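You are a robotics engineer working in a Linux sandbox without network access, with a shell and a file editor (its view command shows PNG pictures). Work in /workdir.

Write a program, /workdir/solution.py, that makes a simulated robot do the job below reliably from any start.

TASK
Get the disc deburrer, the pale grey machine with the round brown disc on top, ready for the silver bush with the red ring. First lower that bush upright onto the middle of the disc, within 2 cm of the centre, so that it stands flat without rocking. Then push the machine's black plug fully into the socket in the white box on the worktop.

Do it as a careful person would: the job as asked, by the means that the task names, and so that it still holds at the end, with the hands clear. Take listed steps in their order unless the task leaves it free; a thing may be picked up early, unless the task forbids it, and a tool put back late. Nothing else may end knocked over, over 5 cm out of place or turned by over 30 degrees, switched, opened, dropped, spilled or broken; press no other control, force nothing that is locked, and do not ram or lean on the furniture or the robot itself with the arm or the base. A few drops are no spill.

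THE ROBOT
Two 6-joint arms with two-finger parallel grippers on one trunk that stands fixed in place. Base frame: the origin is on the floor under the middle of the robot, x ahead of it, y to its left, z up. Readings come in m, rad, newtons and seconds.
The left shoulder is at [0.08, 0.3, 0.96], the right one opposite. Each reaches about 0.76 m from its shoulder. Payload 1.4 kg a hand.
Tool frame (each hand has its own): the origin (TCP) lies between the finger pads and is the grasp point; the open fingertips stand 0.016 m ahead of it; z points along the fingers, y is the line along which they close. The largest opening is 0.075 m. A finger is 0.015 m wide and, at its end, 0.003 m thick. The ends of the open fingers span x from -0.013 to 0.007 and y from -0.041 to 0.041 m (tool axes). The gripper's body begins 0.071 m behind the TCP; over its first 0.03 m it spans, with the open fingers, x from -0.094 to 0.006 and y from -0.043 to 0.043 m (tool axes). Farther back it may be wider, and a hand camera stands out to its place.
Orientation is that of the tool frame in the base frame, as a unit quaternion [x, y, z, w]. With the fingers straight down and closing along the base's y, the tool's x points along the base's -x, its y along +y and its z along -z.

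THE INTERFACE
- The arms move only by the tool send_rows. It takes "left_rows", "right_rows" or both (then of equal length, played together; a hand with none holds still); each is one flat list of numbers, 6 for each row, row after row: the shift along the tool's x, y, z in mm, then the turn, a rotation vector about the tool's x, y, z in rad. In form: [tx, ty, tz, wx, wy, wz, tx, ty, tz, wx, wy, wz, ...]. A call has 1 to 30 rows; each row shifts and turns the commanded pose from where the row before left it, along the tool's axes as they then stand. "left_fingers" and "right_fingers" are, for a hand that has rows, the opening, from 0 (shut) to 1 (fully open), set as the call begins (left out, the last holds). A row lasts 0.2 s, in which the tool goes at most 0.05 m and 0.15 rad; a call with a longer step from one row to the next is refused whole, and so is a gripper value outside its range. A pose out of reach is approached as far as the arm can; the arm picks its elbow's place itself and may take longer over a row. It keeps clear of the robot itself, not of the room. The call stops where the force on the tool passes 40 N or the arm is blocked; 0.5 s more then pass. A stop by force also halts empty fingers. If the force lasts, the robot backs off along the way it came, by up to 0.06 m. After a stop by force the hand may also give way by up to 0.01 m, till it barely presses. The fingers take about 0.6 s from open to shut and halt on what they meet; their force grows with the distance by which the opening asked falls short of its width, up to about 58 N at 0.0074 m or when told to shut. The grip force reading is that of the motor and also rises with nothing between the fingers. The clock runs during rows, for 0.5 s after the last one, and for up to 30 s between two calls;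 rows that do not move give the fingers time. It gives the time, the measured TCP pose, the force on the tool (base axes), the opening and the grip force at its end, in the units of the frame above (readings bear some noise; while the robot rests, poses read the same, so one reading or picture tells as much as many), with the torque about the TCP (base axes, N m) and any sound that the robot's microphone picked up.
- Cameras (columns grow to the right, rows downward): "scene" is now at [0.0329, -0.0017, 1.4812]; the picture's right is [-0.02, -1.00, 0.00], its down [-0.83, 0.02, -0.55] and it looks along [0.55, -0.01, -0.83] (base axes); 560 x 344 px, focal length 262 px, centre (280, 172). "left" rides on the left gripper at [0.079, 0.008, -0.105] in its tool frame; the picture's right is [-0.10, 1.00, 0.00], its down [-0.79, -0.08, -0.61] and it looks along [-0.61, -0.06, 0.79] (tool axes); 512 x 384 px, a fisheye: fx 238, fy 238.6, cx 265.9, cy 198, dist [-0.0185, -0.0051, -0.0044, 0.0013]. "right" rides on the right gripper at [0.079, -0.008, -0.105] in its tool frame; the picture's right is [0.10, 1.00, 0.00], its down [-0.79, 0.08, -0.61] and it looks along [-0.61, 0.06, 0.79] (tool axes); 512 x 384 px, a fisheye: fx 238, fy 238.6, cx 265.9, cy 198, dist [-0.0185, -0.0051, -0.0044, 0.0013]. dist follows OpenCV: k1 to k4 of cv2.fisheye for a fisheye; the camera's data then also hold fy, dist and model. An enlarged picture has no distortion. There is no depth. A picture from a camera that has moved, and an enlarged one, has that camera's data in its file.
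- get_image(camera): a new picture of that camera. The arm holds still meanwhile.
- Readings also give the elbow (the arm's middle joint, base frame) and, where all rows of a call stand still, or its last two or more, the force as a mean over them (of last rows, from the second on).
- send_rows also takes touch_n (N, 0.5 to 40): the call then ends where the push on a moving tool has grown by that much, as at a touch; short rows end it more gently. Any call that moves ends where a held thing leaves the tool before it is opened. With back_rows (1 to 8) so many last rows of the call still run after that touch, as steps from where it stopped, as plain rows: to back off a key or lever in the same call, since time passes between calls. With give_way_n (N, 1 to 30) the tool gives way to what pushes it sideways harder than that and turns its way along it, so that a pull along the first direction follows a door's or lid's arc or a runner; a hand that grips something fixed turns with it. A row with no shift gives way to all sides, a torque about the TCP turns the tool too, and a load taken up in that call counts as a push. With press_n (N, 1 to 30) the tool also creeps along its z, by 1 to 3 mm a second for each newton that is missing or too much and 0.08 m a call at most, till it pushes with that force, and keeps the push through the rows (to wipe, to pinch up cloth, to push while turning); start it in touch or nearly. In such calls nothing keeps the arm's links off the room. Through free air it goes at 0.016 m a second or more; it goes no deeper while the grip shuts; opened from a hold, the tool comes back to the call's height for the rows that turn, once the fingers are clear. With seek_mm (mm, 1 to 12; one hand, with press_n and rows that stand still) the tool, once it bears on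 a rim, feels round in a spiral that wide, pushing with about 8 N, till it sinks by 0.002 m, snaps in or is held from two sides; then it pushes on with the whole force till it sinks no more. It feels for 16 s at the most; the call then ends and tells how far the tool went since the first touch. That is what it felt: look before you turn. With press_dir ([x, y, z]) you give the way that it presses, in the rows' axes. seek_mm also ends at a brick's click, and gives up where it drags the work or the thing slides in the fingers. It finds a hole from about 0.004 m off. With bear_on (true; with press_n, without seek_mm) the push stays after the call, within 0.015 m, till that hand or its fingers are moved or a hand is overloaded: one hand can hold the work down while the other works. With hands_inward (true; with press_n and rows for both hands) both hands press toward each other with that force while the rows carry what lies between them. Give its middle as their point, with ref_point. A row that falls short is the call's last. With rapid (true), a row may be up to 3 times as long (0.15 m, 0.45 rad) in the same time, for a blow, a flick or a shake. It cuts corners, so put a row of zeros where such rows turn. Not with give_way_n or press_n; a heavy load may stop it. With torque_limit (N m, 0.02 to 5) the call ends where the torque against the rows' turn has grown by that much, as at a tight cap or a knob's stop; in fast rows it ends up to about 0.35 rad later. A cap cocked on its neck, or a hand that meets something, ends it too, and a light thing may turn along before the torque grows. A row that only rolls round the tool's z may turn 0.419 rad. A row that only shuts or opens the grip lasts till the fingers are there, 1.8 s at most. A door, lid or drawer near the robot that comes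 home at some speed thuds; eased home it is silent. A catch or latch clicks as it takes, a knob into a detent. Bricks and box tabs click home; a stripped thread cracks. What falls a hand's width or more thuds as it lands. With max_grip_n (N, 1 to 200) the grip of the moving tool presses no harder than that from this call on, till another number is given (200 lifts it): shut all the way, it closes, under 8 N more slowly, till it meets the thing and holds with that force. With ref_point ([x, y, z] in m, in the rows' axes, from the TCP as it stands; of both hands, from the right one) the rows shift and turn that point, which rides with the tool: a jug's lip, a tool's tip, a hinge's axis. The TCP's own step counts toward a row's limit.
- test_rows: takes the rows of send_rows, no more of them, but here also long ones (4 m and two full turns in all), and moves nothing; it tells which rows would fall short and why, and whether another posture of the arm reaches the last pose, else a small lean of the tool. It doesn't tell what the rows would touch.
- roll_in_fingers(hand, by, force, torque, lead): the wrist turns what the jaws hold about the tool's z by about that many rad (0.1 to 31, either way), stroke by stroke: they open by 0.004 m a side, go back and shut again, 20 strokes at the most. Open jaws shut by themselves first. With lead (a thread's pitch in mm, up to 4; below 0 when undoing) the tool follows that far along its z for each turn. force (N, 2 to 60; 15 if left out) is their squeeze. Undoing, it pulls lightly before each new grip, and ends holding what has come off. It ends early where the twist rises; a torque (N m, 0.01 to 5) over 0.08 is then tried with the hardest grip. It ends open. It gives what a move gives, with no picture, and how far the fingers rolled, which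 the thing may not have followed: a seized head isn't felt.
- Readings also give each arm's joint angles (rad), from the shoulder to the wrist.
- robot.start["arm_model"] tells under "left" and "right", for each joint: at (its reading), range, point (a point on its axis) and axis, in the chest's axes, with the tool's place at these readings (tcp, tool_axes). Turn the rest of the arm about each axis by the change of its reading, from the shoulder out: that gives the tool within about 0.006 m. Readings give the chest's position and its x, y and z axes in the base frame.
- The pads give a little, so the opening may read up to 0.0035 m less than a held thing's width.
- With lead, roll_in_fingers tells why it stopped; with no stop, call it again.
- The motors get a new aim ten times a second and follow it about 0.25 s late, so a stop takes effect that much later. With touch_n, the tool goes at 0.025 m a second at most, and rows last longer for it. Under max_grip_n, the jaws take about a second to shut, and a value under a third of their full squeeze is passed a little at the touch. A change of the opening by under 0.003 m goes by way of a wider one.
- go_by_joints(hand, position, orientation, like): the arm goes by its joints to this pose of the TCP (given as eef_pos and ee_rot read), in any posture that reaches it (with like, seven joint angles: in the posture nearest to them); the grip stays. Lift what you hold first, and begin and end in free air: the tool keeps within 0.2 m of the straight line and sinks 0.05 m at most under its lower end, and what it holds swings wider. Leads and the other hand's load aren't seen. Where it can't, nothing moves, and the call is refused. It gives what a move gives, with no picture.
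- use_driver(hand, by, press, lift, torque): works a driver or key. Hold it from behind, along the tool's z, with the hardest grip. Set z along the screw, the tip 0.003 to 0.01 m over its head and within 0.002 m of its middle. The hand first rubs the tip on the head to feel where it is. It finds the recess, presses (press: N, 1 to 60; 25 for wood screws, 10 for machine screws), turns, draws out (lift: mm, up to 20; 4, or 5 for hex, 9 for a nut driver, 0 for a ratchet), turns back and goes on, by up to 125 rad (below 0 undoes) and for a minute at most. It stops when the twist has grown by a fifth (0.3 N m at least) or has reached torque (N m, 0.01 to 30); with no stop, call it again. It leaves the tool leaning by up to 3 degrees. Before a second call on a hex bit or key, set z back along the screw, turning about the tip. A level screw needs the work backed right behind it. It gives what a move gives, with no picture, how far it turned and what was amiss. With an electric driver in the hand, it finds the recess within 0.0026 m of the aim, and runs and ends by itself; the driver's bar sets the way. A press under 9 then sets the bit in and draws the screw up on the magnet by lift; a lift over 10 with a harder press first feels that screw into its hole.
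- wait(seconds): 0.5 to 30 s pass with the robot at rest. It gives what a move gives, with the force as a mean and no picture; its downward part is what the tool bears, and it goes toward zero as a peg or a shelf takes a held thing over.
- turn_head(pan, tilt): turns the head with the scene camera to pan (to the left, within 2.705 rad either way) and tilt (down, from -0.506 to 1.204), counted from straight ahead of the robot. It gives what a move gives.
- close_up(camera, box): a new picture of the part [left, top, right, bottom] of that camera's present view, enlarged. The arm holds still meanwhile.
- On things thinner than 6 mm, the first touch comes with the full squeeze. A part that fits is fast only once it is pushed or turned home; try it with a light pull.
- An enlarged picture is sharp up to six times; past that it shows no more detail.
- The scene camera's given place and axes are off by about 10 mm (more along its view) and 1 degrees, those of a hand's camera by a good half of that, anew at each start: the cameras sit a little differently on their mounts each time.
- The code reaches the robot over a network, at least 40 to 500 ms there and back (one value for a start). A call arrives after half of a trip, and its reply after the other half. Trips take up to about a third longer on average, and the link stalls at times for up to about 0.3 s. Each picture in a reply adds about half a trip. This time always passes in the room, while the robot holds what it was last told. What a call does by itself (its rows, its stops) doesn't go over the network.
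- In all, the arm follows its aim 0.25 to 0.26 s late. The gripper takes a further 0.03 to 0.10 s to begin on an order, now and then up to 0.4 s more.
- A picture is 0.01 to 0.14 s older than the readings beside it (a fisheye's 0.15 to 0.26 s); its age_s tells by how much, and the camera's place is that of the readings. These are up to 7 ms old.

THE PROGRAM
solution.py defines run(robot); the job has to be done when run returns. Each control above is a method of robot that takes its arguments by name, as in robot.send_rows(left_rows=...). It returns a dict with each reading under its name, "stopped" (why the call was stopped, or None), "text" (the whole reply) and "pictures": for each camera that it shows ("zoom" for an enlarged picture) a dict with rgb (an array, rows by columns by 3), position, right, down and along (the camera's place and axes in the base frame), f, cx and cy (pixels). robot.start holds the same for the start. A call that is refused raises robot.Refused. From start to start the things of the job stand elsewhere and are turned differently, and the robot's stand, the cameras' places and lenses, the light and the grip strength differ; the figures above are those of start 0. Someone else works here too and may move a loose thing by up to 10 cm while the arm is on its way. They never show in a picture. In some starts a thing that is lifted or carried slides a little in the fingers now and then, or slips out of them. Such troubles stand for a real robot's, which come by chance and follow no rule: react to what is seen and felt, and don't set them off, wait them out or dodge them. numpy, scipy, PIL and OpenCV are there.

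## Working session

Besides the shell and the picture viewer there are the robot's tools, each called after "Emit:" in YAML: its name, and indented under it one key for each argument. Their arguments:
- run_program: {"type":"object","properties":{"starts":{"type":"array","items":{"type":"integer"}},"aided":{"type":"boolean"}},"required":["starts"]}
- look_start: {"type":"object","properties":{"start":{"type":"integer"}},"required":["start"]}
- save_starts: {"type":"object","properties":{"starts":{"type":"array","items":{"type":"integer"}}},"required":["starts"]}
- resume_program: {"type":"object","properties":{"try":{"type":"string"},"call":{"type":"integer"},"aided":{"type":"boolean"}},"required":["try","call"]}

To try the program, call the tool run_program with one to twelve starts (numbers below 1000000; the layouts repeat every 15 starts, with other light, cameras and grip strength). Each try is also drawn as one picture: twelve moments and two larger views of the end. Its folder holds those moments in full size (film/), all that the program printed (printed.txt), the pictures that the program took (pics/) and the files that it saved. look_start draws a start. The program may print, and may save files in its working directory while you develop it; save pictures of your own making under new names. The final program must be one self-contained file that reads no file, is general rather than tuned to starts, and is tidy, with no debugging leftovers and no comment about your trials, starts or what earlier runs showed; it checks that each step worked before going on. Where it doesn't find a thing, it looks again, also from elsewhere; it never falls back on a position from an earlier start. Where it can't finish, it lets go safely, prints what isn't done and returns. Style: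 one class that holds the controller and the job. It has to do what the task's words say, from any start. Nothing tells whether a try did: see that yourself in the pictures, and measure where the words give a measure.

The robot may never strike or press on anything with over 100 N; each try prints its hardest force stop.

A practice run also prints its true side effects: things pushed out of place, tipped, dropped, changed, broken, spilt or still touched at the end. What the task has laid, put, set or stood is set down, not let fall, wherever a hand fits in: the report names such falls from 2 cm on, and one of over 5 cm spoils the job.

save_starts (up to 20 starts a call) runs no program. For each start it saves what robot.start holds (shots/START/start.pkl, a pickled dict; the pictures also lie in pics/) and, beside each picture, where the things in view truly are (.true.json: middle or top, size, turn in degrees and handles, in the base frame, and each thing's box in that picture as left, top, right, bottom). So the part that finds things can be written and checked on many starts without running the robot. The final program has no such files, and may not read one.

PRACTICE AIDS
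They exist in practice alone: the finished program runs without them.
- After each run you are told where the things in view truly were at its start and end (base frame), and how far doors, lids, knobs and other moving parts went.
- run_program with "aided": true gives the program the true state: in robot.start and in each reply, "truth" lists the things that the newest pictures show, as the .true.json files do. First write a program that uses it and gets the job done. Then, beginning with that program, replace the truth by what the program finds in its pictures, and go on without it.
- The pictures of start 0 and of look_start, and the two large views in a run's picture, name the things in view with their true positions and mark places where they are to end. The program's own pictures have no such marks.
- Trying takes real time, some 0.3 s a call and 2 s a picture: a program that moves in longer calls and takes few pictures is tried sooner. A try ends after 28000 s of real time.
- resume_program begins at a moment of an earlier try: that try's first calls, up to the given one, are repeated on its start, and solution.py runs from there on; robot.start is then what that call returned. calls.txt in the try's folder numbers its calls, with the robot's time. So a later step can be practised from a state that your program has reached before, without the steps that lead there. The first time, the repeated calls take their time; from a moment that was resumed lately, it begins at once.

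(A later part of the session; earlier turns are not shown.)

```bash
cd /workdir/dev; cat p3.py p4.py
```

```text
# ---------------------------------------------------------------- the arm and the hand

JOINTS = [0, 1, 3, 4, 5, 6]                         # the readings that are real joints
STIFFNESS = np.array([80, 80, 80, 10, 10, 10.0])    # N m / rad
ELBOW_STEP = 0.05                                   # a row's change of 1 / elbow angle; faster, the arm trails its readings
GIVE = 0.0004                                       # m / N: how far the arm bends without the readings showing it
FULL = 0.075                                        # the widest opening


def hand_pose(place, azimuth, lean, roll=0):
    """Fingers leaning forward from straight down, toward the azimuth; without roll they close level (degrees)."""
    return pose(place, about(Z, azimuth) @ about(X, roll) @ about(-Y, lean) @ np.diag([-1.0, 1, -1]))


def raised(hand, way):
    """A hand's pose moved upward in the plane of its pads."""
    return moved(hand, way * unit(Z - hand[:3, 1] * hand[2, 1]))


def heading(direction):
    return np.degrees(np.arctan2(direction[..., 1], direction[..., 0]))


def tilt(P):
    return np.degrees(np.arccos(np.clip(P[..., 2, 2], -1, 1)))


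def levelled(P):
    """P set upright by the least turn."""
    axis = np.cross(P[..., :3, 2], Z)
    return moved(P, 0, unit(axis) * np.radians(tilt(P))[..., None])


def forward(arm, q):
    """The tool's pose and Jacobian at joint angles q."""
    P, points, lines = np.eye(4), [], []
    for k in range(6):
        points.append(apply(P, arm["point"][k]) + 0 * q[..., :3])
        lines.append(axes(P) @ arm["axis"][k] + 0 * q[..., :3])
        R = turn((q[..., k, None] - arm["at"][k]) * arm["axis"][k])
        P = P @ pose(arm["point"][k] - R @ arm["point"][k], R)
    P, points, lines = P @ arm["tool"], np.stack(points, -2), np.stack(lines, -2)
    return P, np.concatenate([np.cross(lines, at(P)[..., None, :] - points), lines], -1).swapaxes(-1, -2)


def solve(arm, goals, margin):
    """Joint angles, a margin short of their limits, that bring the tool to these poses' places, turned most like them."""
    low, high = arm["range"].T + [[0, 0, 0.42, 0, 0, 0], [0] * 6] + np.outer([margin, -margin], [1, 1, 1, 1, 1, 0.3])
    q = arm["at"] + 0 * at(goals)[..., :1]
    for lever in np.geomspace(0.3, 0.015, 18):
        (P, J), over = forward(arm, q), np.clip(q, low, high) - q
        weight = np.r_[1, 1, 1, lever, lever, 2.5 * lever]
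        miss, J = twist(P, goals) * weight, J * weight[:, None]
        stiffness = J.swapaxes(-1, -2) @ J + np.eye(6) * ((over != 0) + 0.01 * lever ** 2)[..., None]
        step = np.linalg.solve(stiffness, J.swapaxes(-1, -2) @ miss[..., None] + over[..., None])[..., 0]
        q = q + step / np.maximum(1, np.abs(step).max(-1, keepdims=True) / 0.4)
    return q


def feasible(arm, goals, margin, point=np.zeros(3)):
    """These poses, turned about a point of the tool as far as the arm needs to reach them."""
    arm, goals = dict(arm, tool=arm["tool"] @ pose(point)), goals @ pose(point)
    nearest = forward(arm, solve(arm, goals, margin))[0]
    miss = at(goals) - at(nearest)
    return moved(nearest, miss * (norm(miss, axis=-1, keepdims=True) < 0.003)) @ pose(-point)


def stages(start, end, shift, angle, eased=False, least=0):
    """Poses on the straight way to the end, in steps of at most this shift and angle."""
    way = twist(start, end)
    count = int(max(norm(way[:3]) / shift, norm(way[3:]) / angle, least) * (1.5 if eased else 1)) + 1
    share = np.linspace(0, 1, count + 1)[1:, None]
    share = share ** 2 * (3 - 2 * share) if eased else share
    return list(moved(start, share * way[:3], share * way[3:]))


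def hand_points(width):
    """Points on the fingers, the gripper's body and its camera, in the tool frame."""
    z, share, outer, side = grid(np.linspace(0.016, -0.06, 9), (0, 0.33, 0.67, 1), (0, 1), (1, -1)).T
    back = np.interp(z, (-0.045, -0.035, 0.016), (-0.093, -0.06, -0.005))
    fingers = np.stack([0.007 + share * (back - 0.007), side * outer * (0.008 - 0.31 * z), z], 1)
    body = grid((-0.094, -0.044, 0.006), (-0.045, 0, 0.045), (-0.071, -0.1, -0.15))
    points = np.vstack([fingers, body, grid((0.071, 0.093), (-0.02, 0.02), (-0.101, -0.123)), [[0.04, 0, -0.112]]])
    return points + np.multiply.outer(width, np.outer(np.r_[side, np.zeros(len(points) - len(side))], Y / 2))


def hand_solids(P, width):
    """What a hand at this pose hides from a camera: two wedges and the gripper's body."""
    z, share, outer = grid((0.016, -0.05), (0, 1), (0, 1)).T
    finger = np.stack([0.007 - share * (0.012 + 1.08 * (0.016 - z)), width / 2 + outer * (0.008 - 0.31 * z), z], 1)
    wedges = [ConvexHull(apply(P, finger * [1, side, 1])).equations for side in (1, -1)]
    body = cuboid(P @ pose([-0.044, 0, -0.14]), (0.05, 0.055, 0.095))
    return [np.unique(planes.round(7), axis=0) for planes in wedges] + [body]


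def plug_grips():
    """Ways to hold the plug: on its flanks, over a diagonal, or on its ends short of the cord's sleeve.
    Gives the hand's poses in the plug's frame, its turn from the cord's heading, and what speaks against each."""
    kinds = np.array([(0, 0), (35, 1.3), (41, 0.9), (48, 0.7), (53, 0.8), (58, 1.3), (64, 2.2), (70, 3.5), (90, 0.2)])
    k, side, lean, rise = grid(range(len(kinds)), (1, -1), np.arange(-15, 71, 5), (-0.002, 0.001, 0.004, 0.007)).T
    swivel, drawback = kinds[k.astype(int)].T
    hands = hand_pose(np.outer(rise, Z), side * swivel - 90, lean) @ pose(np.outer(np.where(swivel % 90, -0.001, -0.006), Z))
    z, share = grid(np.linspace(0.016, -0.024, 41), np.linspace(0, 1, 21)).T
    breadths = 0.012 + 1.08 * (0.016 - z)
    pad = apply(hands, np.stack([0.007 - share * breadths, 0 * z, z], 1))
    room = np.sqrt(np.maximum(0.0072 ** 2 - (pad[..., 2] - np.clip(pad[..., 2], STUB[2], PLUG[2])) ** 2, 0))
    shift = -np.outer((swivel == 90) * side * np.where(room > 0, room + side[:, None] * pad[..., 0], 0).max(1), X)
    covered = (np.abs(pad + shift[:, None]) < PLUG - 0.004).all(-1) @ breadths * 50
    drawback += 40 / (covered + 1) + (rise / 0.012) ** 2 + ((lean - 35) / np.where(lean > 35, 24, 60)) ** 2
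    return moved(hands, shift), side * swivel, drawback


def breadth(held):
    """How wide a plug at this pose in the tool frame is between the fingers."""
    return 2 * np.abs(held[..., 1, :3]) @ PLUG


def clearance(poses, width, boxes):
    points = apply(poses, hand_points(width))
    return np.min([distance(box, points).min(-1) for box in boxes], 0)


def arm_model(start, hand):
    model, chest = start["arm_model"][hand], pose(start["chest position"], np.transpose(start["chest axes"]))
    part = {key: np.array(model[key], float)[JOINTS] for key in ("at", "range", "point", "axis")}
    tool = pose(model["tcp"], Rotation.from_matrix(np.transpose(model["tool_axes"])).as_matrix())
    return dict(part, point=apply(chest, part["point"]), axis=unit(part["axis"] @ axes(chest).T), tool=chest @ tool)


class Job:
    """Moves both arms and does the job. Places are given in the frame that the head's camera sees."""

    def __init__(self, robot):
        self.robot, self.now = robot, dict(robot.start)
        self.wide = robot.start["pictures"]["scene"]
        hands = ("left", "right")
        self.arm = {hand: arm_model(robot.start, hand) for hand in hands}
        self.aim = {hand: self.read(hand) for hand in hands}        # the commanded pose
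        self.home = dict(self.aim)
        self.fisheye = {hand: robot.start["pictures"][hand] for hand in hands}
        self.mount = {hand: inv(self.read(hand)) @ camera(self.fisheye[hand])["pose"] for hand in hands}
        self.lens_shift = {hand: np.zeros(3) for hand in hands}     # where its camera truly sits on the hand
        self.fault = {hand: np.zeros(9) for hand in hands}          # errors of six joints and of the frame's origin
        self.doubt = {hand: np.diag(np.r_[np.radians([1, 1, 1.5, 3.5, 3, 2.5]), [0.015] * 3] ** 2) for hand in hands}
        self.force = dict.fromkeys(hands, 0.0)                      # upward, N
        self.boxes, self.white, self.snapped, self.plug, self.unrest = {}, {}, False, np.eye(4), 0

    # ------------------------------------------------------------ moving

    def read(self, hand):
        return pose(self.now[hand + "_eef_pos"], Rotation.from_quat(self.now[hand + "_ee_rot"]).as_matrix())

    def joints(self, hand):
        return np.array(self.now[hand + "_joint angles"])[JOINTS]

    def width(self, hand):
        return self.now[hand + "_gripper_width"]

    def effect(self, hand, q):
        """How the nine errors shift and turn the tool."""
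        return np.hstack([forward(self.arm[hand], q)[1], np.eye(6, 3)])

    def where(self, hand):
        """The tool's pose, corrected by what its camera has seen."""
        off = self.effect(hand, self.joints(hand)) @ self.fault[hand]
        return moved(self.read(hand), off[:3], off[3:])

    def send(self, hand, aims, opening=None, **options):
        """Play one row to each of these commanded poses. Tells whether all were played."""
        if opening is not None:
            options[hand + "_fingers"] = float(np.clip(opening / FULL, 0, 1))
        for first in range(0, len(aims), 30):
            part, before = np.array(aims[first:first + 30]), self.joints(hand)
            steps = twist(np.eye(4), inv(np.concatenate([[self.aim[hand]], part[:-1]])) @ part)
            reply = self.robot.send_rows(**{hand + "_rows": (steps * spread(1000, np.degrees(1))).ravel().tolist()}, **options)
            self.now.update(reply)
            self.snapped |= "snap" in str(reply.get("heard"))
            self.unrest = min(2, 0.6 + 4 * abs(1 / self.joints(hand)[2] - 1 / before[2]))
            self.doubt[hand] += np.diag(np.r_[0.03 * (self.joints(hand) - before), 0, 0, 0] ** 2)
            if reply["stopped"] or any("out of reach" in key for key in reply):
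                self.aim[hand], self.force[hand] = self.read(hand), 0.0
                return False
            self.aim[hand] = part[-1]
        return True

    def glide(self, hand, aims, speed=0.15, **options):
        """Take the command through these poses on straight lines, easing in and out, and rest."""
        path, rows = [self.aim[hand]], [self.aim[hand]]
        for aim in aims:
            path += stages(path[-1], aim, 0.2 * speed, min(0.13, 1.2 * speed), True)
        swings = np.abs(np.diff(1 / solve(self.arm[hand], np.array(path), 0.03)[:, 2])) / ELBOW_STEP
        for aim, swing in zip(feasible(self.arm[hand], np.array(path[1:]), 0.03), swings):
            rows += stages(rows[-1], aim, 0.048, 0.145, least=swing)
        return self.send(hand, rows[1:] + rows[-1:] * int(min(6, 1 + swings.sum() / 3)), **options)

    def aim_for(self, hand, goal):
        """The command under which the tool truly stands at the goal and exerts the force that is set."""
        q = solve(self.arm[hand], goal, 0)
        off = self.effect(hand, q) @ self.fault[hand]
        return self.loaded(hand, moved(goal, -off[:3], -off[3:]), q, self.force[hand] * Z)

    def loaded(self, hand, aim, q, force):
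        """A command with the lead that the soft joints, at angles q, need for this force."""
        P, J = forward(self.arm[hand], q)
        lead = twist(P, forward(self.arm[hand], q + J[:3].T @ force / STIFFNESS)[0])
        return moved(aim, lead[:3], lead[3:])

    def exert(self, hand, force, **options):
        """Make the tool bear a weight where it is, or with a negative force, press down."""
        change, self.force[hand] = force - self.force[hand], force
        return self.glide(hand, [self.loaded(hand, self.aim[hand], self.joints(hand), change * Z)], **options)

    def ease(self, hand):
        """Go from pressing to barely touching, without lifting what was pressed."""
        here, self.force[hand] = moved(self.where(hand), -GIVE * self.force[hand] * Z), -1.5
        self.go(hand, here)

    def go(self, hand, *goals, **options):
        """Go to these poses. Near full stretch the joints' friction reads as a great force: such a stop is not final."""
        for goal in goals:
            for tries in range(4):
                if self.glide(hand, [self.aim_for(hand, goal)], **options):
                    break
                if tries == 3 or self.joints(hand)[2] > 0.7:
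                    return False
        return True

    def settle(self, hand, goal, within=0.0015, tries=6, point=np.zeros(3), speed=0.05):
        """Lead the command beyond the goal till the soft joints have brought a point of the tool there."""
        for done in range(tries + 1):
            miss = twist(self.where(hand) @ pose(point), goal @ pose(point))
            if norm(miss[:3] / within) < 1 and norm(miss[3:]) < 0.02:
                return True
            miss[2] *= 0.75 if miss[2] < 0 else 1
            aim = moved(self.aim[hand] @ pose(point), miss[:3], miss[3:]) @ pose(-point)
            if done == tries or norm(at(aim) - at(self.aim_for(hand, goal))) > 0.04:
                return False
            self.glide(hand, [aim], speed)

    def fingers(self, hand, opening, **options):
        self.send(hand, [self.aim[hand]] * 4, opening, **options)
        return self.width(hand)

    def reachable(self, hand, goals, point=np.zeros(3), margin=0.1):
        """These poses, turned about a point of the tool as far as the arm needs."""
        arm, shift = dict(self.arm[hand], at=self.arm[hand]["at"] - self.fault[hand][:6]), self.fault[hand][6:]
        return moved(feasible(arm, moved(goals, -shift), margin, point), shift)

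    def crowding(self, poses, opening):
        """How near the hand comes to the things at these poses; 1 is a touch."""
        return np.exp(-clearance(poses, opening, self.boxes.values()) / 0.005)

    def strain(self, hand, poses, opening, rise=0.03):
        """How near these poses, and those a little higher, come to the arm's limits and to the things; 1 is too near."""
        both = np.stack([poses, moved(poses, rise * Z)])
        short = norm(twist(both, self.reachable(hand, both, margin=0.3)), axis=-1).max(0)
        return (short / 0.1) ** 2 + 1.5 * self.crowding(poses, opening)

    # ------------------------------------------------------------ looking

    def surface(self, centre, span, step):
        """Points on whatever is uppermost, within span of a centre."""
        offsets = np.arange(-span, span + step / 2, step)
        points = grid(centre[0] + offsets, centre[1] + offsets, [self.table])
        for P, half in self.boxes.values():
            over = (np.abs(apply(inv(P), points)[:, :2]) < half[:2]).all(1)
            points[over, 2] = np.maximum(points[over, 2], P[2, 3] + half[2])
        return points

    def screens(self, *names):
        return [cuboid(*self.boxes[name]) for name in names if name in self.boxes]

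    def close_up(self, name, low, high, size):
        low, high = np.clip(low, 0, size - 20), np.clip(high, 20, size)
        box = [int(v) for v in np.r_[low, np.maximum(high, low + 20)]]
        return camera(self.robot.close_up(camera=name, box=box)["pictures"]["zoom"])

    def head_view(self, point, span):
        """An enlarged picture from the head, span metres wide round a point."""
        cam = camera(self.wide)
        half = span / 2 * scale(cam, point) * cam["size"] / cam["size"][0]
        return self.close_up("scene", project(cam, point) - half, project(cam, point) + half, cam["size"])

    def face(self, pan, down):
        self.now.update(self.robot.turn_head(pan=float(pan), tilt=float(down)))
        self.wide = self.robot.get_image(camera="scene")["pictures"]["scene"]

    def hand_view(self, hand, points, margin=0.012):
        """An enlarged picture from a hand, once it has come to rest, that takes in these points."""
        if self.unrest:
            self.now.update(self.robot.wait(seconds=float(self.unrest)))
            self.unrest = 0
        lens, shift = self.fisheye[hand], pose(self.lens_shift[hand])
        seen = apply(inv(self.where(hand) @ shift @ self.mount[hand]), np.atleast_2d(points))
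        angles = np.arccos(unit(seen)[:, 2:]) * unit(seen[:, :2])
        uv, pad = [lens["cx"], lens["cy"]] + lens["f"] * angles, lens["f"] * margin / norm(seen, axis=1, keepdims=True)
        low, high = (uv - pad).min(0), (uv + pad).max(0)
        size = np.array(lens["rgb"].shape[1::-1])
        half = np.clip((high - low).max() / 2, 45, 160)
        middle = np.clip((low + high) / 2, half, size - half)
        cam = self.close_up(hand, middle - half, middle + half, size)
        cam["pose"] = self.where(hand) @ shift @ inv(self.read(hand)) @ cam["pose"]
        cam["screens"] = hand_solids(self.where(hand), self.width(hand))[:2]
        return cam

    def calibrate(self, hand, side):
        """Find where the camera sits on the hand, from the open fingertips against the light room."""
        self.glide(hand, [hand_pose(at(self.home[hand]) + [-0.025, 0, 0.095], 0, 15)])
        for lean, azimuth in ((70, 0), (75, 20), (75, -20), (65, 35)):
            self.go(hand, hand_pose([0.46, side * 0.28, self.table + 0.23], side * azimuth, lean), opening=FULL)
            tips = apply(self.where(hand), grid([0.007], np.array([-1, 1]) * (self.width(hand) / 2 + 0.0015), [0.016]))
            cam = self.hand_view(hand, tips, 0.025)
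            spots = [find_fingertip(cam, tip, axes(self.where(hand)) @ [0.4, 0, 1]) for tip in tips]
            if all(spot is not None for spot in spots):
                across = np.array([np.eye(3) - np.outer(d, d) for d in ray(cam, np.array(spots))])
                eye = np.linalg.solve(across.sum(0), (across @ tips[..., None]).sum(0)[:, 0])
                if norm(across @ (tips - eye)[..., None], axis=1).max() < 0.0015 and norm(eye - at(cam["pose"])) < 0.03:
                    self.lens_shift[hand] = (eye - at(cam["pose"])) @ axes(self.where(hand))
                    return
        raise RuntimeError(f"the {hand} camera does not show the fingertips")

    def bearings(self, hand, cam, finder, known):
        """Correct the hand's pose by a fixed thing whose pose is known. Gives that thing's pose in the picture, or None."""
        doubt = self.doubt[hand] + np.diag(np.r_[np.radians([0.1, 0.1, 0.1, 0.4, 0.3, 0.3]), [0.0015] * 3] ** 2)
        H = self.effect(hand, self.joints(hand))
        H[:3] += np.cross(H[3:].T, at(known) - at(self.where(hand))).T
        sigma = np.sqrt(np.diag(H @ doubt @ H.T)) + spread(0.004, 1)
        found = finder(cam, known, sigma, min(0.08, 2.5 * sigma[:3].max() + 0.01))
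        if found["score"] < 0.42 or found["shown"] < 0.25:
            return None
        noise = inv(found["info"] + np.diag(spread(0.1, 30) ** -2.0)) + np.diag(spread(0.0002, 0.3) ** 2)
        gain = doubt @ H.T @ inv(H @ doubt @ H.T + noise)
        self.fault[hand] += gain @ twist(found["pose"], known)
        self.doubt[hand] = doubt - gain @ H @ doubt
        return found["pose"]

    def survey(self):
        """Find the machine, the socket and the bin from the head."""
        for pan, down in ((None, None), (0, 0.8), (0.6, 0.8), (-0.6, 0.8), (0, 0.45), (1.2, 0.8), (-1.2, 0.8)):
            if pan is not None:
                self.face(pan, down)
            for disc in find_discs(camera(self.wide)):
                way = disc - 0.05 * Z - self.wide["position"]
                self.face(np.radians(heading(way)), np.arctan2(-way[2], norm(way[:2])))
                if self.survey_round(disc):
                    return
        raise RuntimeError("the deburrer and its socket are not to be seen")

    def survey_round(self, disc):
        whole = self.head_view(disc - 0.05 * Z, 0.8)
        socket = find_socket(whole, pose(disc - 0.057 * Z), spread((0.3, 0.3, 0.03), (1.5, 1.5, 30)), 0.3)
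        if socket["score"] < 0.3:
            return False
        socket = find_socket(self.head_view(at(socket["pose"]), 0.25), socket["pose"], spread(0.02, (1.5, 1.5, 5)), 0.03)
        if socket["score"] < 0.55:
            return False
        self.socket = levelled(socket["pose"])
        self.table, R = self.socket[2, 3] - 0.039, axes(self.socket)
        cam = self.head_view(disc - 0.03 * Z, 0.4)
        disc = on_level(cam, project(cam, disc), self.table + 0.096)
        machine = find_machine(cam, pose(disc, R), spread((0.02, 0.02, 0.002), (1, 1, 3)), 0.03)
        if machine["score"] < 0.5:
            return False
        self.machine = levelled(machine["pose"])
        self.boxes = dict(table=(self.socket @ pose([0.32, 0.15, -0.089]), (0.4, 0.6, 0.05)),
                          socket=(self.socket @ pose(-0.0195 * Z), (0.042, 0.042, 0.0195)),
                          case=(self.machine @ pose(-0.0535 * Z), (0.08, 0.085, 0.0425)),
                          disc=(self.machine @ pose(-0.005 * Z), (0.06, 0.06, 0.005)))
        self.boxes.update(zip(["bin"], find_bin(whole, self.table, R)))
        return True

    def park(self, hand):
        """Take a hand back over the things, to beside its place at the start."""
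        here = self.where(hand)
        side = np.sign(self.home[hand][1, 3])
        clear = hand_pose([0.42, side * 0.3, self.table + 0.22], 0, 50)
        self.go(hand, moved(here, max(0, self.table + 0.2 - here[2, 3]) * Z - 0.04 * unit(here[:3, 2] * [1, 1, 0])), clear)
```

```bash
cd /workdir/dev; cat p5.py p6.py
```

```text
    # ------------------------------------------------------------ the bush (left hand)

    def machine_bearings(self):
        corners = apply(self.machine, grid((-0.08, 0.08), (-0.085, 0.085), (-0.06, 0)))
        self.bearings("left", self.hand_view("left", corners, 0.02), find_machine, self.machine)

    def bush_from_head(self):
        """Search the worktop round the machine, with the hand aside."""
        for place, azimuth in (([-0.16, 0.32, 0.1], -35), ([-0.24, 0.42, 0.18], -35), ([-0.22, 0.14, 0.16], 0)):
            self.go("left", self.reachable("left", hand_pose(at(self.machine) + place, azimuth, 45)))
            self.tag = 'first'  # dev
            self.machine_bearings()
            for side in (0.1, 0.25, -0.1):
                centre = at(self.machine) + [-0.03, side, -0.06]
                cam = self.head_view(centre, 0.45)
                cam["screens"] = self.screens("case", "bin")
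                found = find_bush(cam, pose(self.surface(centre, 0.2, 0.002)), spread((0.01, 0.01, 0.003), 2))
                if found["score"] > 0.45:
                    return found["pose"]
        raise RuntimeError("the bush is not to be seen")

    def bush_at_hand(self, expected, span, degrees):
        """The bush as the left camera sees it, near an expected pose, or None."""
        cam = self.hand_view("left", apply(expected, np.outer((0, BUSH_HEIGHT), Z)), 0.025 + span)
        offsets, turns = np.linspace(-span, span, 13), np.radians(np.linspace(-degrees, degrees, 7))
        middle = pose(BUSH_HEIGHT / 2 * Z)
        poses = moved(expected @ middle, grid(offsets, offsets, offsets)[:, None], np.outer(turns, self.where("left")[:3, 1]))
        found = find_bush(cam, poses.reshape(-1, 4, 4) @ inv(middle), spread(0.006, 3))
        self.say('bush %.2f %.2f' % (found['score'], found['shown']))  # dev
        return found["pose"] if found["score"] > 0.45 else None

    def plan_bush(self, bush):
        """The hand's pose on the bush, as low as there is room for, from which it also reaches the disc."""
        height, azimuth, lean = np.meshgrid((0.025, 0.031, 0.049), np.arange(-80, 51, 5), np.arange(25, 71, 5), indexing="ij")
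        grips, ends = [hand_pose(at(P) + height[..., None] * Z, azimuth, lean) @ pose(-0.003 * Z) for P in (bush, self.machine)]
        cost = self.strain("left", grips, 0.048, 0.12) + self.strain("left", ends, 0.048).min(1, keepdims=True)
        cost += (azimuth / 250) ** 2 + ((lean - 45) / 45) ** 2 + (height - 0.025) / 0.02
        self.say('plan bush', np.round(cost.min(), 2), [v.flat[cost.argmin()] for v in (height, azimuth, lean)], loud=True)  # dev
        return grips.reshape(-1, 4, 4)[cost.argmin()]

    def take_bush(self, bush):
        """Grip the bush. Tells whether the fingers hold it."""
        grip = self.plan_bush(bush)
        high = max(0.05, self.table + 0.16 - grip[2, 3])
        self.go("left", moved(grip, high * Z), opening=0.052)
        for rise, span in ((0.05, 0.014), (0.022, 0.008)):
            self.go("left", moved(grip, rise * Z), speed=0.08)
            self.settle("left", moved(grip, rise * Z), (0.002, 0.002, 0.004), 4)
            self.tag = 'rise %g' % rise  # dev
            seen = self.bush_at_hand(bush, span, 3)
            if seen is None:
                return False
            shift = apply(seen, BUSH_HEIGHT / 2 * Z) - apply(bush, BUSH_HEIGHT / 2 * Z)
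            self.say('bush shift', _mm(shift), 'tilt %.1f' % tilt(seen), self.true(BUSH))  # dev
            bush, grip = moved(bush, shift), moved(grip, shift)
        self.settle("left", moved(grip, 0.012 * Z), (0.002, 0.002, 0.005), 3)
        self.settle("left", grip, 0.002)
        self.bush_held = inv(self.where("left")) @ bush
        self.fingers("left", 0)
        self.say('bush width %.1f' % (1000 * self.width('left')), self.true(BUSH), loud=True)  # dev
        return self.holds_bush()

    def holds_bush(self):
        return 2 * NECK - 0.006 < self.width("left") < 2 * BARREL + 0.003

    def set_bush(self):
        """Carry the held bush over the machine and lower it onto the middle of the disc. Tells whether it got there."""
        here = self.where("left")
        bush, self.force["left"] = here @ self.bush_held, BUSH_WEIGHT
        if not self.go("left", moved(here, (self.machine[2, 3] + 0.03 - bush[2, 3]) * Z), speed=0.1):
            return False
        turns = np.arange(-100, 101, 5)
        for gap in (0.025, 0.012):
            self.tag = 'held %g' % gap  # dev
            bush = self.bush_at_hand(self.where("left") @ self.bush_held, 0.012, 20)
            if bush is None or not self.holds_bush():
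                return False
            self.say('in hand', _mm(twist(self.where('left') @ self.bush_held, bush)), self.width('left'), self.true(BUSH), loud=True)  # dev
            self.bush_held = inv(self.where("left")) @ bush
            ends = pose(at(self.machine), about(Z, turns) @ axes(levelled(bush))) @ inv(self.bush_held)
            end = ends[np.argmin(self.strain("left", ends, FULL) + (turns / 300) ** 2)]
            if not self.go("left", moved(end, 0.03 * Z), speed=0.1):
                return False
            self.settle("left", moved(end, gap * Z), 0.003, 3)
            self.machine_bearings()
            turns = np.zeros(1)
        self.settle("left", moved(end, 0.004 * Z), 0.002, 4)
        self.say('low', self.true(BUSH), self.now['left_ft_force'], loud=True)  # dev
        self.exert("left", -0.5, speed=0.03)
        for _ in range(4):
            before = self.where("left")[2, 3]
            self.say('down', _mm(twist(end, self.where('left'))), self.now['left_ft_force'])  # dev
            if not self.glide("left", [moved(self.aim["left"], -0.005 * Z)], 0.02):
                return False
            if before - self.where("left")[2, 3] < 0.001 and before < end[2, 3] + 0.004:
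                break
        self.force["left"] = 0.0
        self.fingers("left", FULL)
        return True

    def let_go(self, hand, opening, rise):
        """Open the fingers and lift them clear."""
        self.fingers(hand, opening)
        self.go(hand, moved(self.where(hand), rise * Z - 0.015 * unit(self.where(hand)[:3, 2] * [1, 1, 0])), speed=0.08)

    def stand_bush(self):
        self.calibrate("left", 1)
        for _ in range(8):
            bush = self.bush_from_head()
            self.say('bush from head', _mm(at(bush) - at(self.machine)), self.true(BUSH), loud=True)  # dev
            if norm(at(bush) - at(self.machine)) < 0.014 and tilt(bush) < 8:
                self.boxes["bush"] = (bush @ pose(BUSH_HEIGHT / 2 * Z), (BARREL, BARREL, BUSH_HEIGHT / 2))
                return
            if self.take_bush(bush) and self.set_bush():
                self.go("left", self.where("left") @ pose(-0.06 * Z), speed=0.08)
            else:
                self.say('failed', self.width('left'), self.true(BUSH), loud=True)  # dev
                self.let_go("left", 0.052, max(0.02, self.table + 0.18 - self.where("left")[2, 3]))
        raise RuntimeError("the bush does not stand on the middle of the disc")

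    # ------------------------------------------------------------ the plug (right hand)

    def socket_bearings(self, margin=0.012):
        corners = apply(self.socket, grid((-0.042, 0.042), (-0.042, 0.042), [0]))
        cam = self.hand_view("right", corners, margin)
        cam["screens"].append(cuboid(self.plug, PLUG + 0.002))
        socket = self.bearings("right", cam, find_socket, self.socket)
        if socket is not None:
            self.white["right"] = plate_colour(cam, socket)
        return socket is not None

    def plug_in(self, cam, name, groups, sigma, trust, least=9, **options):
        """Take the plug's pose from a picture, trying each group of poses. Tells whether it shows."""
        cam["screens"] += self.screens("socket", "case")
        guesses = sum((plug_guesses(cam, poses, self.white[name], 6, **options) for poses in groups), [])
        found = find_plug(cam, guesses, self.white[name], sigma, self.plug, trust)
        self.tell(found)  # dev
        if found["score"] < 0.55 or found["worth"] < least:
            return False
        self.plug, self.unsure = found["pose"], sightline(cam, found["pose"])
        return True

    def plug_poses(self, span, step, leans):
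        """Poses near the plug's last one: on the worktop with each range of lean, on the socket's box, and in the socket."""
        places, turns = self.surface(at(self.plug), span, step), about(Z, np.arange(0, 180, 15))
        low, plate = places[places[:, 2] < self.table + 0.01], places[np.abs(places[:, 2] - self.socket[2, 3]) < 0.001]
        groups = [resting(low, leanings(*lean)[:, None] @ turns) for lean in leans]
        return groups + [resting(plate, leanings(*leans[0])[:, None] @ turns), self.seat(np.arange(0, 0.02, 0.002))]

    def plug_from_head(self):
        """Search all that the cord reaches, with the hand aside."""
        self.go("right", hand_pose(at(self.socket) + [-0.08, -0.15, 0.12], 45, 45))
        self.tag = 'aside'
        self.socket_bearings(0.05)
        centre, sigma = at(self.socket) + [0.07, 0, 0], spread((0.005, 0.005, 0.001), 8)
        cam = self.head_view(centre, 0.3)
        self.white["scene"] = plate_colour(cam, self.socket)
        for leans in ([(0, 0)], [(0, 0), (10, 45), (50, 100)]):
            self.tag = 'head'
            self.plug = pose(centre)
            if self.plug_in(cam, "scene", self.plug_poses(0.11, 0.004, leans), sigma, 0, 18 if len(leans) == 1 else 6):
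                self.tag = 'head2'
                if self.plug_in(self.head_view(at(self.plug), 0.15), "scene", self.plug_poses(0.03, 0.003, leans), sigma, 2):
                    return
        raise RuntimeError("the plug is not to be seen")

    def plug_at_hand(self, span):
        """Look for the plug near its last place."""
        self.socket_bearings()
        cam = self.hand_view("right", at(self.plug), 0.035 + span)
        offsets = np.arange(-0.008, 0.009, 0.002)
        groups = [moved(self.plug, grid(offsets, offsets) @ cam["pose"][:3, :2].T)] + self.plug_poses(span, 0.004, [(0, 45)])
        return self.plug_in(cam, "right", groups, spread((0.002, 0.002, 0.0015), 6), 6)

    def plug_in_fingers(self, span, degrees, trust):
        """Find how the plug lies in the fingers. Gripped flat on two faces, it can only swing."""
        here, held, width = self.where("right"), self.plug_held, self.width("right")
        k = np.argmax(np.abs(held[1, :2]))
        flat = abs(width - 2 * PLUG[k]) < 0.0009
        swings = np.radians(np.arange(-degrees, degrees + 1, 5 if flat else 10))
        others, offsets = [0] if flat else swings, np.arange(-span, span + 0.001, 0.003)
        held = moved(held, -held[1, 3] * Y, flat * np.cross(held[:3, k], Y) * np.sign(held[1, k]))
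        poses = moved(held, grid(offsets, [-0.002, 0, 0.002], offsets)[:, None], grid(others, swings, others))
        sigma = np.kron(np.eye(2), axes(here)) * spread(span / 4 + 0.001, (0.7, 4, 0.7) if flat else 5)
        self.plug = here @ held
        cam = self.hand_view("right", at(self.plug) - 0.005 * Z, 0.045)
        if not self.plug_in(cam, "right", [here @ poses.reshape(-1, 4, 4)], sigma, trust, turns=[0]):
            return False
        self.say('held', _mm(twist(self.plug_held, inv(here) @ self.plug)), self.width('right'))  # dev
        self.plug_held = inv(here) @ self.plug
        return True

    def plug_across(self):
        """Where the hand does not hide the held plug from the head, better its pose by that second line of sight."""
        cam, here = self.head_view(at(self.plug), 0.15), self.where("right")
        cam["screens"] = hand_solids(here, self.width("right"))
        sigma, line = np.diag(spread(0, 2)), np.linalg.eigh(self.unsure)[1][:, -1]
        sigma[:3, :3] = np.linalg.cholesky(2 * self.unsure)
        guesses = moved(self.plug, np.outer(np.arange(-0.012, 0.013, 0.003), line))
        found = max((fit(cam, plug_outline, P, sigma, 0.002, self.plug, 0.0003) for P in guesses), key=merit)
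        self.tell(found, 'across')  # dev
        if found["score"] > 0.6 and found["shown"] > 0.45:
            self.plug, self.plug_held = found["pose"], inv(here) @ found["pose"]
            self.unsure = inv(inv(self.unsure) + inv(sightline(cam, self.plug)))

    def cord_heading(self, plug):
        """How far a plug is turned from its seat, counted the way that does not wind the cord round it."""
        return (heading(-axes(self.socket).T @ plug[:3, 1]) + 140) % 360 - 140

    def seating(self, held):
        """What speaks against seating a plug that is held like this: how far askew it has to go in, and want of room."""
        plugs, pins = self.seat(np.array([[-0.004], [0.012]])), apply(held, -PINS * Z)
        hands = self.reachable("right", plugs @ inv(held), pins)
        askew = twist(plugs[0], hands[0] @ held)[..., 3:] / np.radians([7, 7, 4])
        return (askew ** 2).sum(-1) + self.crowding(hands[1], breadth(held) + 0.004)

    def plan_plug(self, tried):
        """Choose a grip that the hand can take where the plug stands and keep into the socket, and an opening.
        The fingers may come a little askew: the plug turns to them as they shut."""
        grips, swivel, cost = plug_grips()
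        cost += self.seating(inv(grips))
        k, yaw, roll = grid(range(len(grips)), np.arange(-18, 19, 6), np.arange(-25, 26, 5)).T
        flat = swivel[k] % 90 == 0
        cost = cost[k] + (yaw / np.where(flat, 18, 1)) ** 2 + (roll / np.where(flat, 20, 14)) ** 2
        use = (cost < 16) & (np.abs(self.cord_heading(self.plug) + swivel[k] + yaw - 12) < 130)
        grips, cost, swivel, yaw, roll = grips[k[use]], cost[use], swivel[k[use]], yaw[use], roll[use]
        hands = self.plug @ pose(0 * Z, about(Z, yaw) @ turn(np.radians(roll)[:, None] * (about(Z, swivel) @ Y))) @ grips
        opening = np.minimum(breadth(inv(hands) @ self.plug) + 0.012, FULL)
        short = norm(twist(hands, self.reachable("right", hands, margin=0.07)), axis=1)
        tight = norm(twist(hands, self.reachable("right", hands, margin=0.25)), axis=1)
        cost += (short / 0.04) ** 2 + (tight / 0.09) ** 2 + 0.2 * norm(twist(self.where("right"), hands)[:, 3:], axis=1)
        for before in tried:
            cost += 0.5 * np.exp(-(norm(twist(before, hands) / spread(0.02, 20), axis=1)) ** 2)
        use = np.argsort(cost)[:5000]
        best = use[np.argmin(cost[use] + self.crowding(hands[use], opening[use] - 0.006))]
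        self.say('plan e %.0f swivel %.0f lean %.0f h %.0f yaw %.0f roll %.0f az %.0f open %.0f gap %.1f short %.1f seat %.2f cost %.2f' % (self.cord_heading(self.plug), swivel[best], 180 - tilt(grips[best]), 1000 * apply(grips[best], 0.016 * Z)[2], yaw[best], roll[best], (heading(hands[best, :3, 1]) + 90) % 360 - 180, opening[best] * 1000, 1000 * clearance(hands[best], opening[best], self.boxes.values()), np.degrees(short[best]), self.seating(inv(grips[best])[None])[0], cost[best]), _mm(at(grips[best])), len(cost), loud=True)
        self.plug_held = inv(grips[best])
        spare = clearance(hands[best], opening[best], self.boxes.values())
        return hands[best], min(FULL, opening[best] + np.clip(2 * spare - 0.004, 0, 0.008))

    def take_plug(self, tried):
        """Grip and lift the plug. Tells whether the fingers hold it."""
        grip, opening = self.plan_plug(tried)
        for _ in range(3):
            here, before = self.where("right"), grip
            above = moved(here, max(0, grip[2, 3] + 0.05 - here[2, 3]) * Z)
            above, hover = self.reachable("right", np.array([above, raised(grip, 0.05)]), margin=0.25)
            self.go("right", above, hover, opening=opening)
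            self.settle("right", hover, (0.003, 0.003, 0.006), 2)
            self.tag = 'hover'
            if not self.plug_at_hand(0.024):
                return False
            grip, opening = self.plan_plug(tried)
            if norm(twist(before, grip) / spread(0.02, 20)) < 1:
                break
        tried.append(grip)
        self.fingers("right", opening)
        self.settle("right", self.reachable("right", raised(grip, 0.025), margin=0.18), (0.002, 0.002, 0.004), 3)
        self.plug_stood = self.plug
        self.tag = 'low'
        if self.plug_at_hand(0.008) and norm(twist(self.plug_stood, self.plug) / spread(0.01, 15)) > 1:
            return False
        grip = self.reachable("right", moved(grip, at(self.plug) - at(self.plug_stood)), margin=0.05)
        self.settle("right", self.reachable("right", raised(grip, 0.012)), (0.002, 0.002, 0.004), 3)
        self.settle("right", grip, 0.002, 4)
        self.say('at', self.true()); self.snap(self.hand_view("right", at(self.plug), 0.05), 'at')
        width = self.fingers("right", 0)
        self.say('width %.1f for %.1f' % (1000 * width, 1000 * breadth(self.plug_held)), self.true(), loud=True)
        if not -0.003 < width - breadth(self.plug_held) < 0.0025:
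            return False
        self.tag = 'lifted'
        self.go("right", self.reachable("right", moved(grip, 0.05 * Z), margin=0.2), speed=0.06)
        self.plug_in_fingers(0.009, 30, 3)
        return self.holds_plug()

    def holds_plug(self):
        return 0.03 < self.width("right") < 0.058

    def holding(self, plug):
        """The hand's pose that gives the held plug this pose, or as nearly as the arm can."""
        return self.reachable("right", plug @ inv(self.plug_held), apply(self.plug_held, -PINS * Z), 0.08)

    def aloft(self, plug):
        """A pose of the plug above this one, where the cord hangs free of the socket's box and is not yet taut."""
        plug = moved(plug, (self.socket[2, 3] + PINS + 0.035 - plug[2, 3]) * Z)
        cord = apply(plug, -0.033 * Y) - apply(self.machine, CORD_ROOT)
        return moved(plug, -unit(cord) * max(0, norm(cord) - CORD))

    def seat(self, depth=0.0):
        """The plug's pose on the middle of the socket, with the cord leaving to the back and the pins so deep."""
        return self.socket @ pose(np.multiply.outer(PINS - depth, Z), about(Z, 90))

    def pins(self, known=()):
        """Where the plug's pins end, from the middle of the socket, given that they end at zero on the known axes."""
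        tips, known = apply(self.plug, -PINS * Z) - at(self.socket), list(known)
        return tips - self.unsure[:, known] @ inv(self.unsure[np.ix_(known, known)]) @ tips[known]

    def sunk(self):
        """How deep the pins are in the socket."""
        shift = self.pins((0, 1)) - self.pins()
        agrees = shift @ inv(self.unsure + 0.001 ** 2 * np.eye(3)) @ shift < 12
        return -self.pins((0, 1))[2] * (agrees and tilt(self.plug) < 18 and abs(self.cord_heading(self.plug)) < 15)

    def hold_at(self, goal, within, tries):
        """Bring the held plug's pins to a pose."""
        self.settle("right", self.holding(goal), within, tries, apply(self.plug_held, -PINS * Z))

    def sight(self, span, degrees):
        self.socket_bearings()
        if not (self.holds_plug() and (self.plug_in_fingers(span, degrees, 5) or self.plug_in_fingers(0.012, 30, 2))):
            return False
        self.plug_across()
        return True

    def carry_plug(self, goal, gap):
        """Take the held plug up, round and across, and down to a gap above a pose."""
        start = self.where("right") @ self.plug_held
        share, spin = np.linspace(0, 1, 4), self.cord_heading(goal) - self.cord_heading(start)
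        path = pose(at(start) + np.outer(share ** 2, at(goal) - at(start)), about(Z, share * spin) @ axes(levelled(start)))
        self.go("right", *[self.holding(self.aloft(P)) for P in path], self.holding(moved(goal, (gap + 0.008) * Z)), speed=0.1)
        if self.holds_plug():
            self.hold_at(moved(goal, gap * Z), (0.003, 0.003, 0.005), 3)

    def put_plug(self):
        """Put the held plug into the socket, or else back where it stood."""
        cost = self.seating(self.plug_held[None])[0]
        self.say('seating %.2f' % cost, loud=True)
        if cost < 8:
            self.carry_plug(self.seat(), 0.012)
            self.tag = 'over'
            if self.sight(0.006, 20) and self.insert():
                return
        if self.holds_plug():
            self.carry_plug(self.plug_stood, 0.01)
            self.hold_at(moved(self.plug_stood, 0.002 * Z), (0.004, 0.004, 0.003), 3)
            self.say('stand', self.true(), loud=True)

    def push(self, force):
        """Press the held plug down with a little twist to and fro, ease off and look. Tells whether it is still held."""
        self.exert("right", -force, speed=0.05)
        pins = pose(apply(self.read("right") @ self.plug_held, -PINS * Z))
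        self.glide("right", pins @ pose(0 * Z, about(Z, np.array([5, -5, 0]))) @ inv(pins) @ self.aim["right"], 0.05)
        self.ease("right")
        self.tag = 'pushed'  # dev
        seen = self.sight(0.003, 10)
        self.say('pushed', force, _mm(self.pins()), 'sunk %.1f' % (1000 * self.sunk()), self.true(), loud=True)  # dev
        return seen

    def insert(self):
        """Feel for the holes, each time allowing for where the pins came down before. Tells whether they are in."""
        allowance = 0 * X
        for _ in range(10):
            self.hold_at(moved(self.seat(), allowance + 0.005 * Z), (0.0015, 0.0015, 0.003), 4)
            self.tag = 'aim'  # dev
            if not self.sight(0.003, 10):
                return False
            self.hold_at(moved(self.seat(), allowance + 0.003 * Z), (0.001, 0.001, 0.003), 5)
            self.say('aimed', _mm(apply(self.where('right') @ self.plug_held, -PINS * Z) - at(self.socket)), self.true(), loud=True)  # dev
            self.glide("right", [moved(self.aim["right"], -0.005 * Z)], 0.02)
            if not self.push(10) or 0.0015 < self.sunk() < 0.006 and not self.push(16):
                return False
            if self.sunk() > 0.004:
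                return True
            allowance = np.clip(allowance - 0.7 * self.pins([2]), -0.006, 0.006)
            self.exert("right", 0)
            self.glide("right", [moved(self.aim["right"], 0.006 * Z)], 0.03)
        return False

    def press_home(self, force):
        """Push on the plug's back with the shut fingertips, gently at first and then briefly with this force."""
        tip, top = np.array([0.005, 0, 0.016]), apply(self.seat(self.sunk()), 0.012 * Z)
        azimuth, lean = grid(np.arange(-20, 41, 5), np.arange(10, 60, 5)).T
        poses = hand_pose(top, azimuth, lean) @ pose(-tip)
        goal = poses[np.argmin(self.strain("right", poses, 0.0) + (lean / 70) ** 2)]
        self.go("right", moved(goal, 0.025 * Z), speed=0.08, opening=0)
        self.settle("right", moved(goal, 0.01 * Z), (0.003, 0.003, 0.005), 2, tip)
        self.socket_bearings()
        self.settle("right", moved(goal, 0.003 * Z), (0.0015, 0.0015, 0.004), 4, tip)
        self.glide("right", [moved(self.aim["right"], -0.006 * Z)], 0.03)
        if self.exert("right", -8) and self.exert("right", -16):
            self.say('tip', _mm(apply(self.where('right'), tip) - at(self.socket)), self.true(), loud=True)
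            if (np.abs(apply(self.where("right"), tip) - at(self.socket)) < (0.011, 0.011, 0.037)).all():
                self.exert("right", -force, speed=0.24)
            self.say('pressed', self.now['right_ft_force'], _mm(apply(self.where('right'), tip) - at(self.socket)), self.true(), loud=True)
        self.force["right"] = 0.0
        self.go("right", self.reachable("right", moved(goal, 0.04 * Z)), speed=0.2)

    def step_back(self):
        """Let go of the plug, rise clear of it and see where it is."""
        self.fingers("right", max(0.06, self.width("right")))
        self.say('open', self.true(), loud=True)
        self.force["right"], here = 0.0, self.where("right")
        high = moved(here, max(0.01, self.socket[2, 3] + 0.075 - here[2, 3]) * Z)
        view = hand_pose(at(self.socket) + [-0.01, 0, 0.08], 10, 35)
        self.go("right", self.reachable("right", high, margin=0.2), self.reachable("right", view, margin=0.2), speed=0.1)
        self.tag = 'left'
        self.plug = self.seat(0.01)
        if not (self.plug_at_hand(0.008) and self.sunk() > 0.002):
            self.plug_from_head()

    def plug_up(self):
        self.calibrate("right", -1)
        self.plug_from_head()
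        tried, forces = [], [42, 38, 32]
        for _ in range(PLUG_TRIES):
            if self.sunk() > 0.002 and forces:
                self.press_home(forces.pop())
            elif self.take_plug(tried):
                self.put_plug()
            self.step_back()
            self.say('sunk %.1f' % (1000 * self.sunk()), loud=True)
            if self.sunk() > (0.015 if self.snapped else 0.018):
                self.say('DONE', self.true(), loud=True)
                return
        raise RuntimeError("the plug is not in its socket")

    def work(self):
        self.survey()
        self.stand_bush()
        self.park("left")
        self.plug_up()
        self.park("right")
```

```bash
cd /workdir; ls runs | tail -30; ls runs/049_start11; cat runs/049_start11/lines.txt | head -80
```

```text
045_start3
046_start0
046_start1
046_start2
046_start4
046_start7
046_start9
047_start0
047_start1
047_start2
047_start3
047_start4
047_start6
048_start10
048_start11
048_start12
048_start13
048_start14
048_start7
048_start8
048_start9
049_start1
049_start11
049_start13
049_start14
049_start2
049_start3
049_start8
050_start8
051_start8
calls.txt
film
film.png
lines.txt
log.pkl
pics
printed.txt
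solution.py
  12  17.6 bearings left True 0.45 0.94 [-4.6  2.4 -5.3 -0.7 -0.1  0. ]
* 13  17.6 bush from head [-80.  225.4 -96.6] TRUE [-86. 219.  29.] yaw 3.0 tilt 0
* 13  17.6 plan bush 0.3 [np.float64(0.025), np.int64(0), np.int64(50)]
  16  26.5 settle left True 1 [ 0.5  0.5  1.9 -0.1 -0.1 -0.1] lead [-1.7 -0.9 -6.   0.   0.6  0.3]
  18  28.0 bush 0.69 1.00
  18  28.0 bush shift [ 6.5  0.1 -8.8] tilt 1.3 TRUE [-86. 219.  29.] yaw 3.0 tilt 0
  20  32.1 settle left True 1 [-0.4 -0.2 -0.7 -0.   0.1 -0. ] lead [-0.3 -0.2 -3.7  0.2  0.3 -0.1]
  22  33.6 bush 0.60 1.00
  22  33.6 bush shift [ 2.6 -0.5 -0.6] tilt 3.4 TRUE [-86. 219.  29.] yaw 3.0 tilt 0
  23  36.4 settle left True 1 [-0.5  0.1  2.6  0.   0.5  0.1] lead [ 0.2 -0.3 -3.7  0.2 -0.1 -0.2]
  25  39.2 settle left True 2 [-0.6 -0.3  0.6 -0.1 -0.1  0.1] lead [-0.7  0.8 -3.9  0.4  0.4 -0.3]
* 26  41.1 bush width 33.9 TRUE [-86. 219.  29.] yaw 2.0 tilt 0
* 27  44.7 SEND left False stopped in row 14 (left hand): the held thing left the tool; the commanded pose is no []
* 27  44.7 failed 0.0 TRUE [-80. 265.  18.] yaw -3.0 tilt 90
  32  52.6 bearings left False 0.38 0.96 [0. 0. 0. 0. 0. 0.]
  38  60.7 bearings left True 0.76 1.00 [-4.  12.7  7.6 -0.9  0.4 -0.7]
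  44  70.3 bearings left True 0.76 1.00 [-8.2 -6.2 11.3 -2.6 -3.2  1.3]
* 47  70.3 GAVE UP the bush is not to be seen
```

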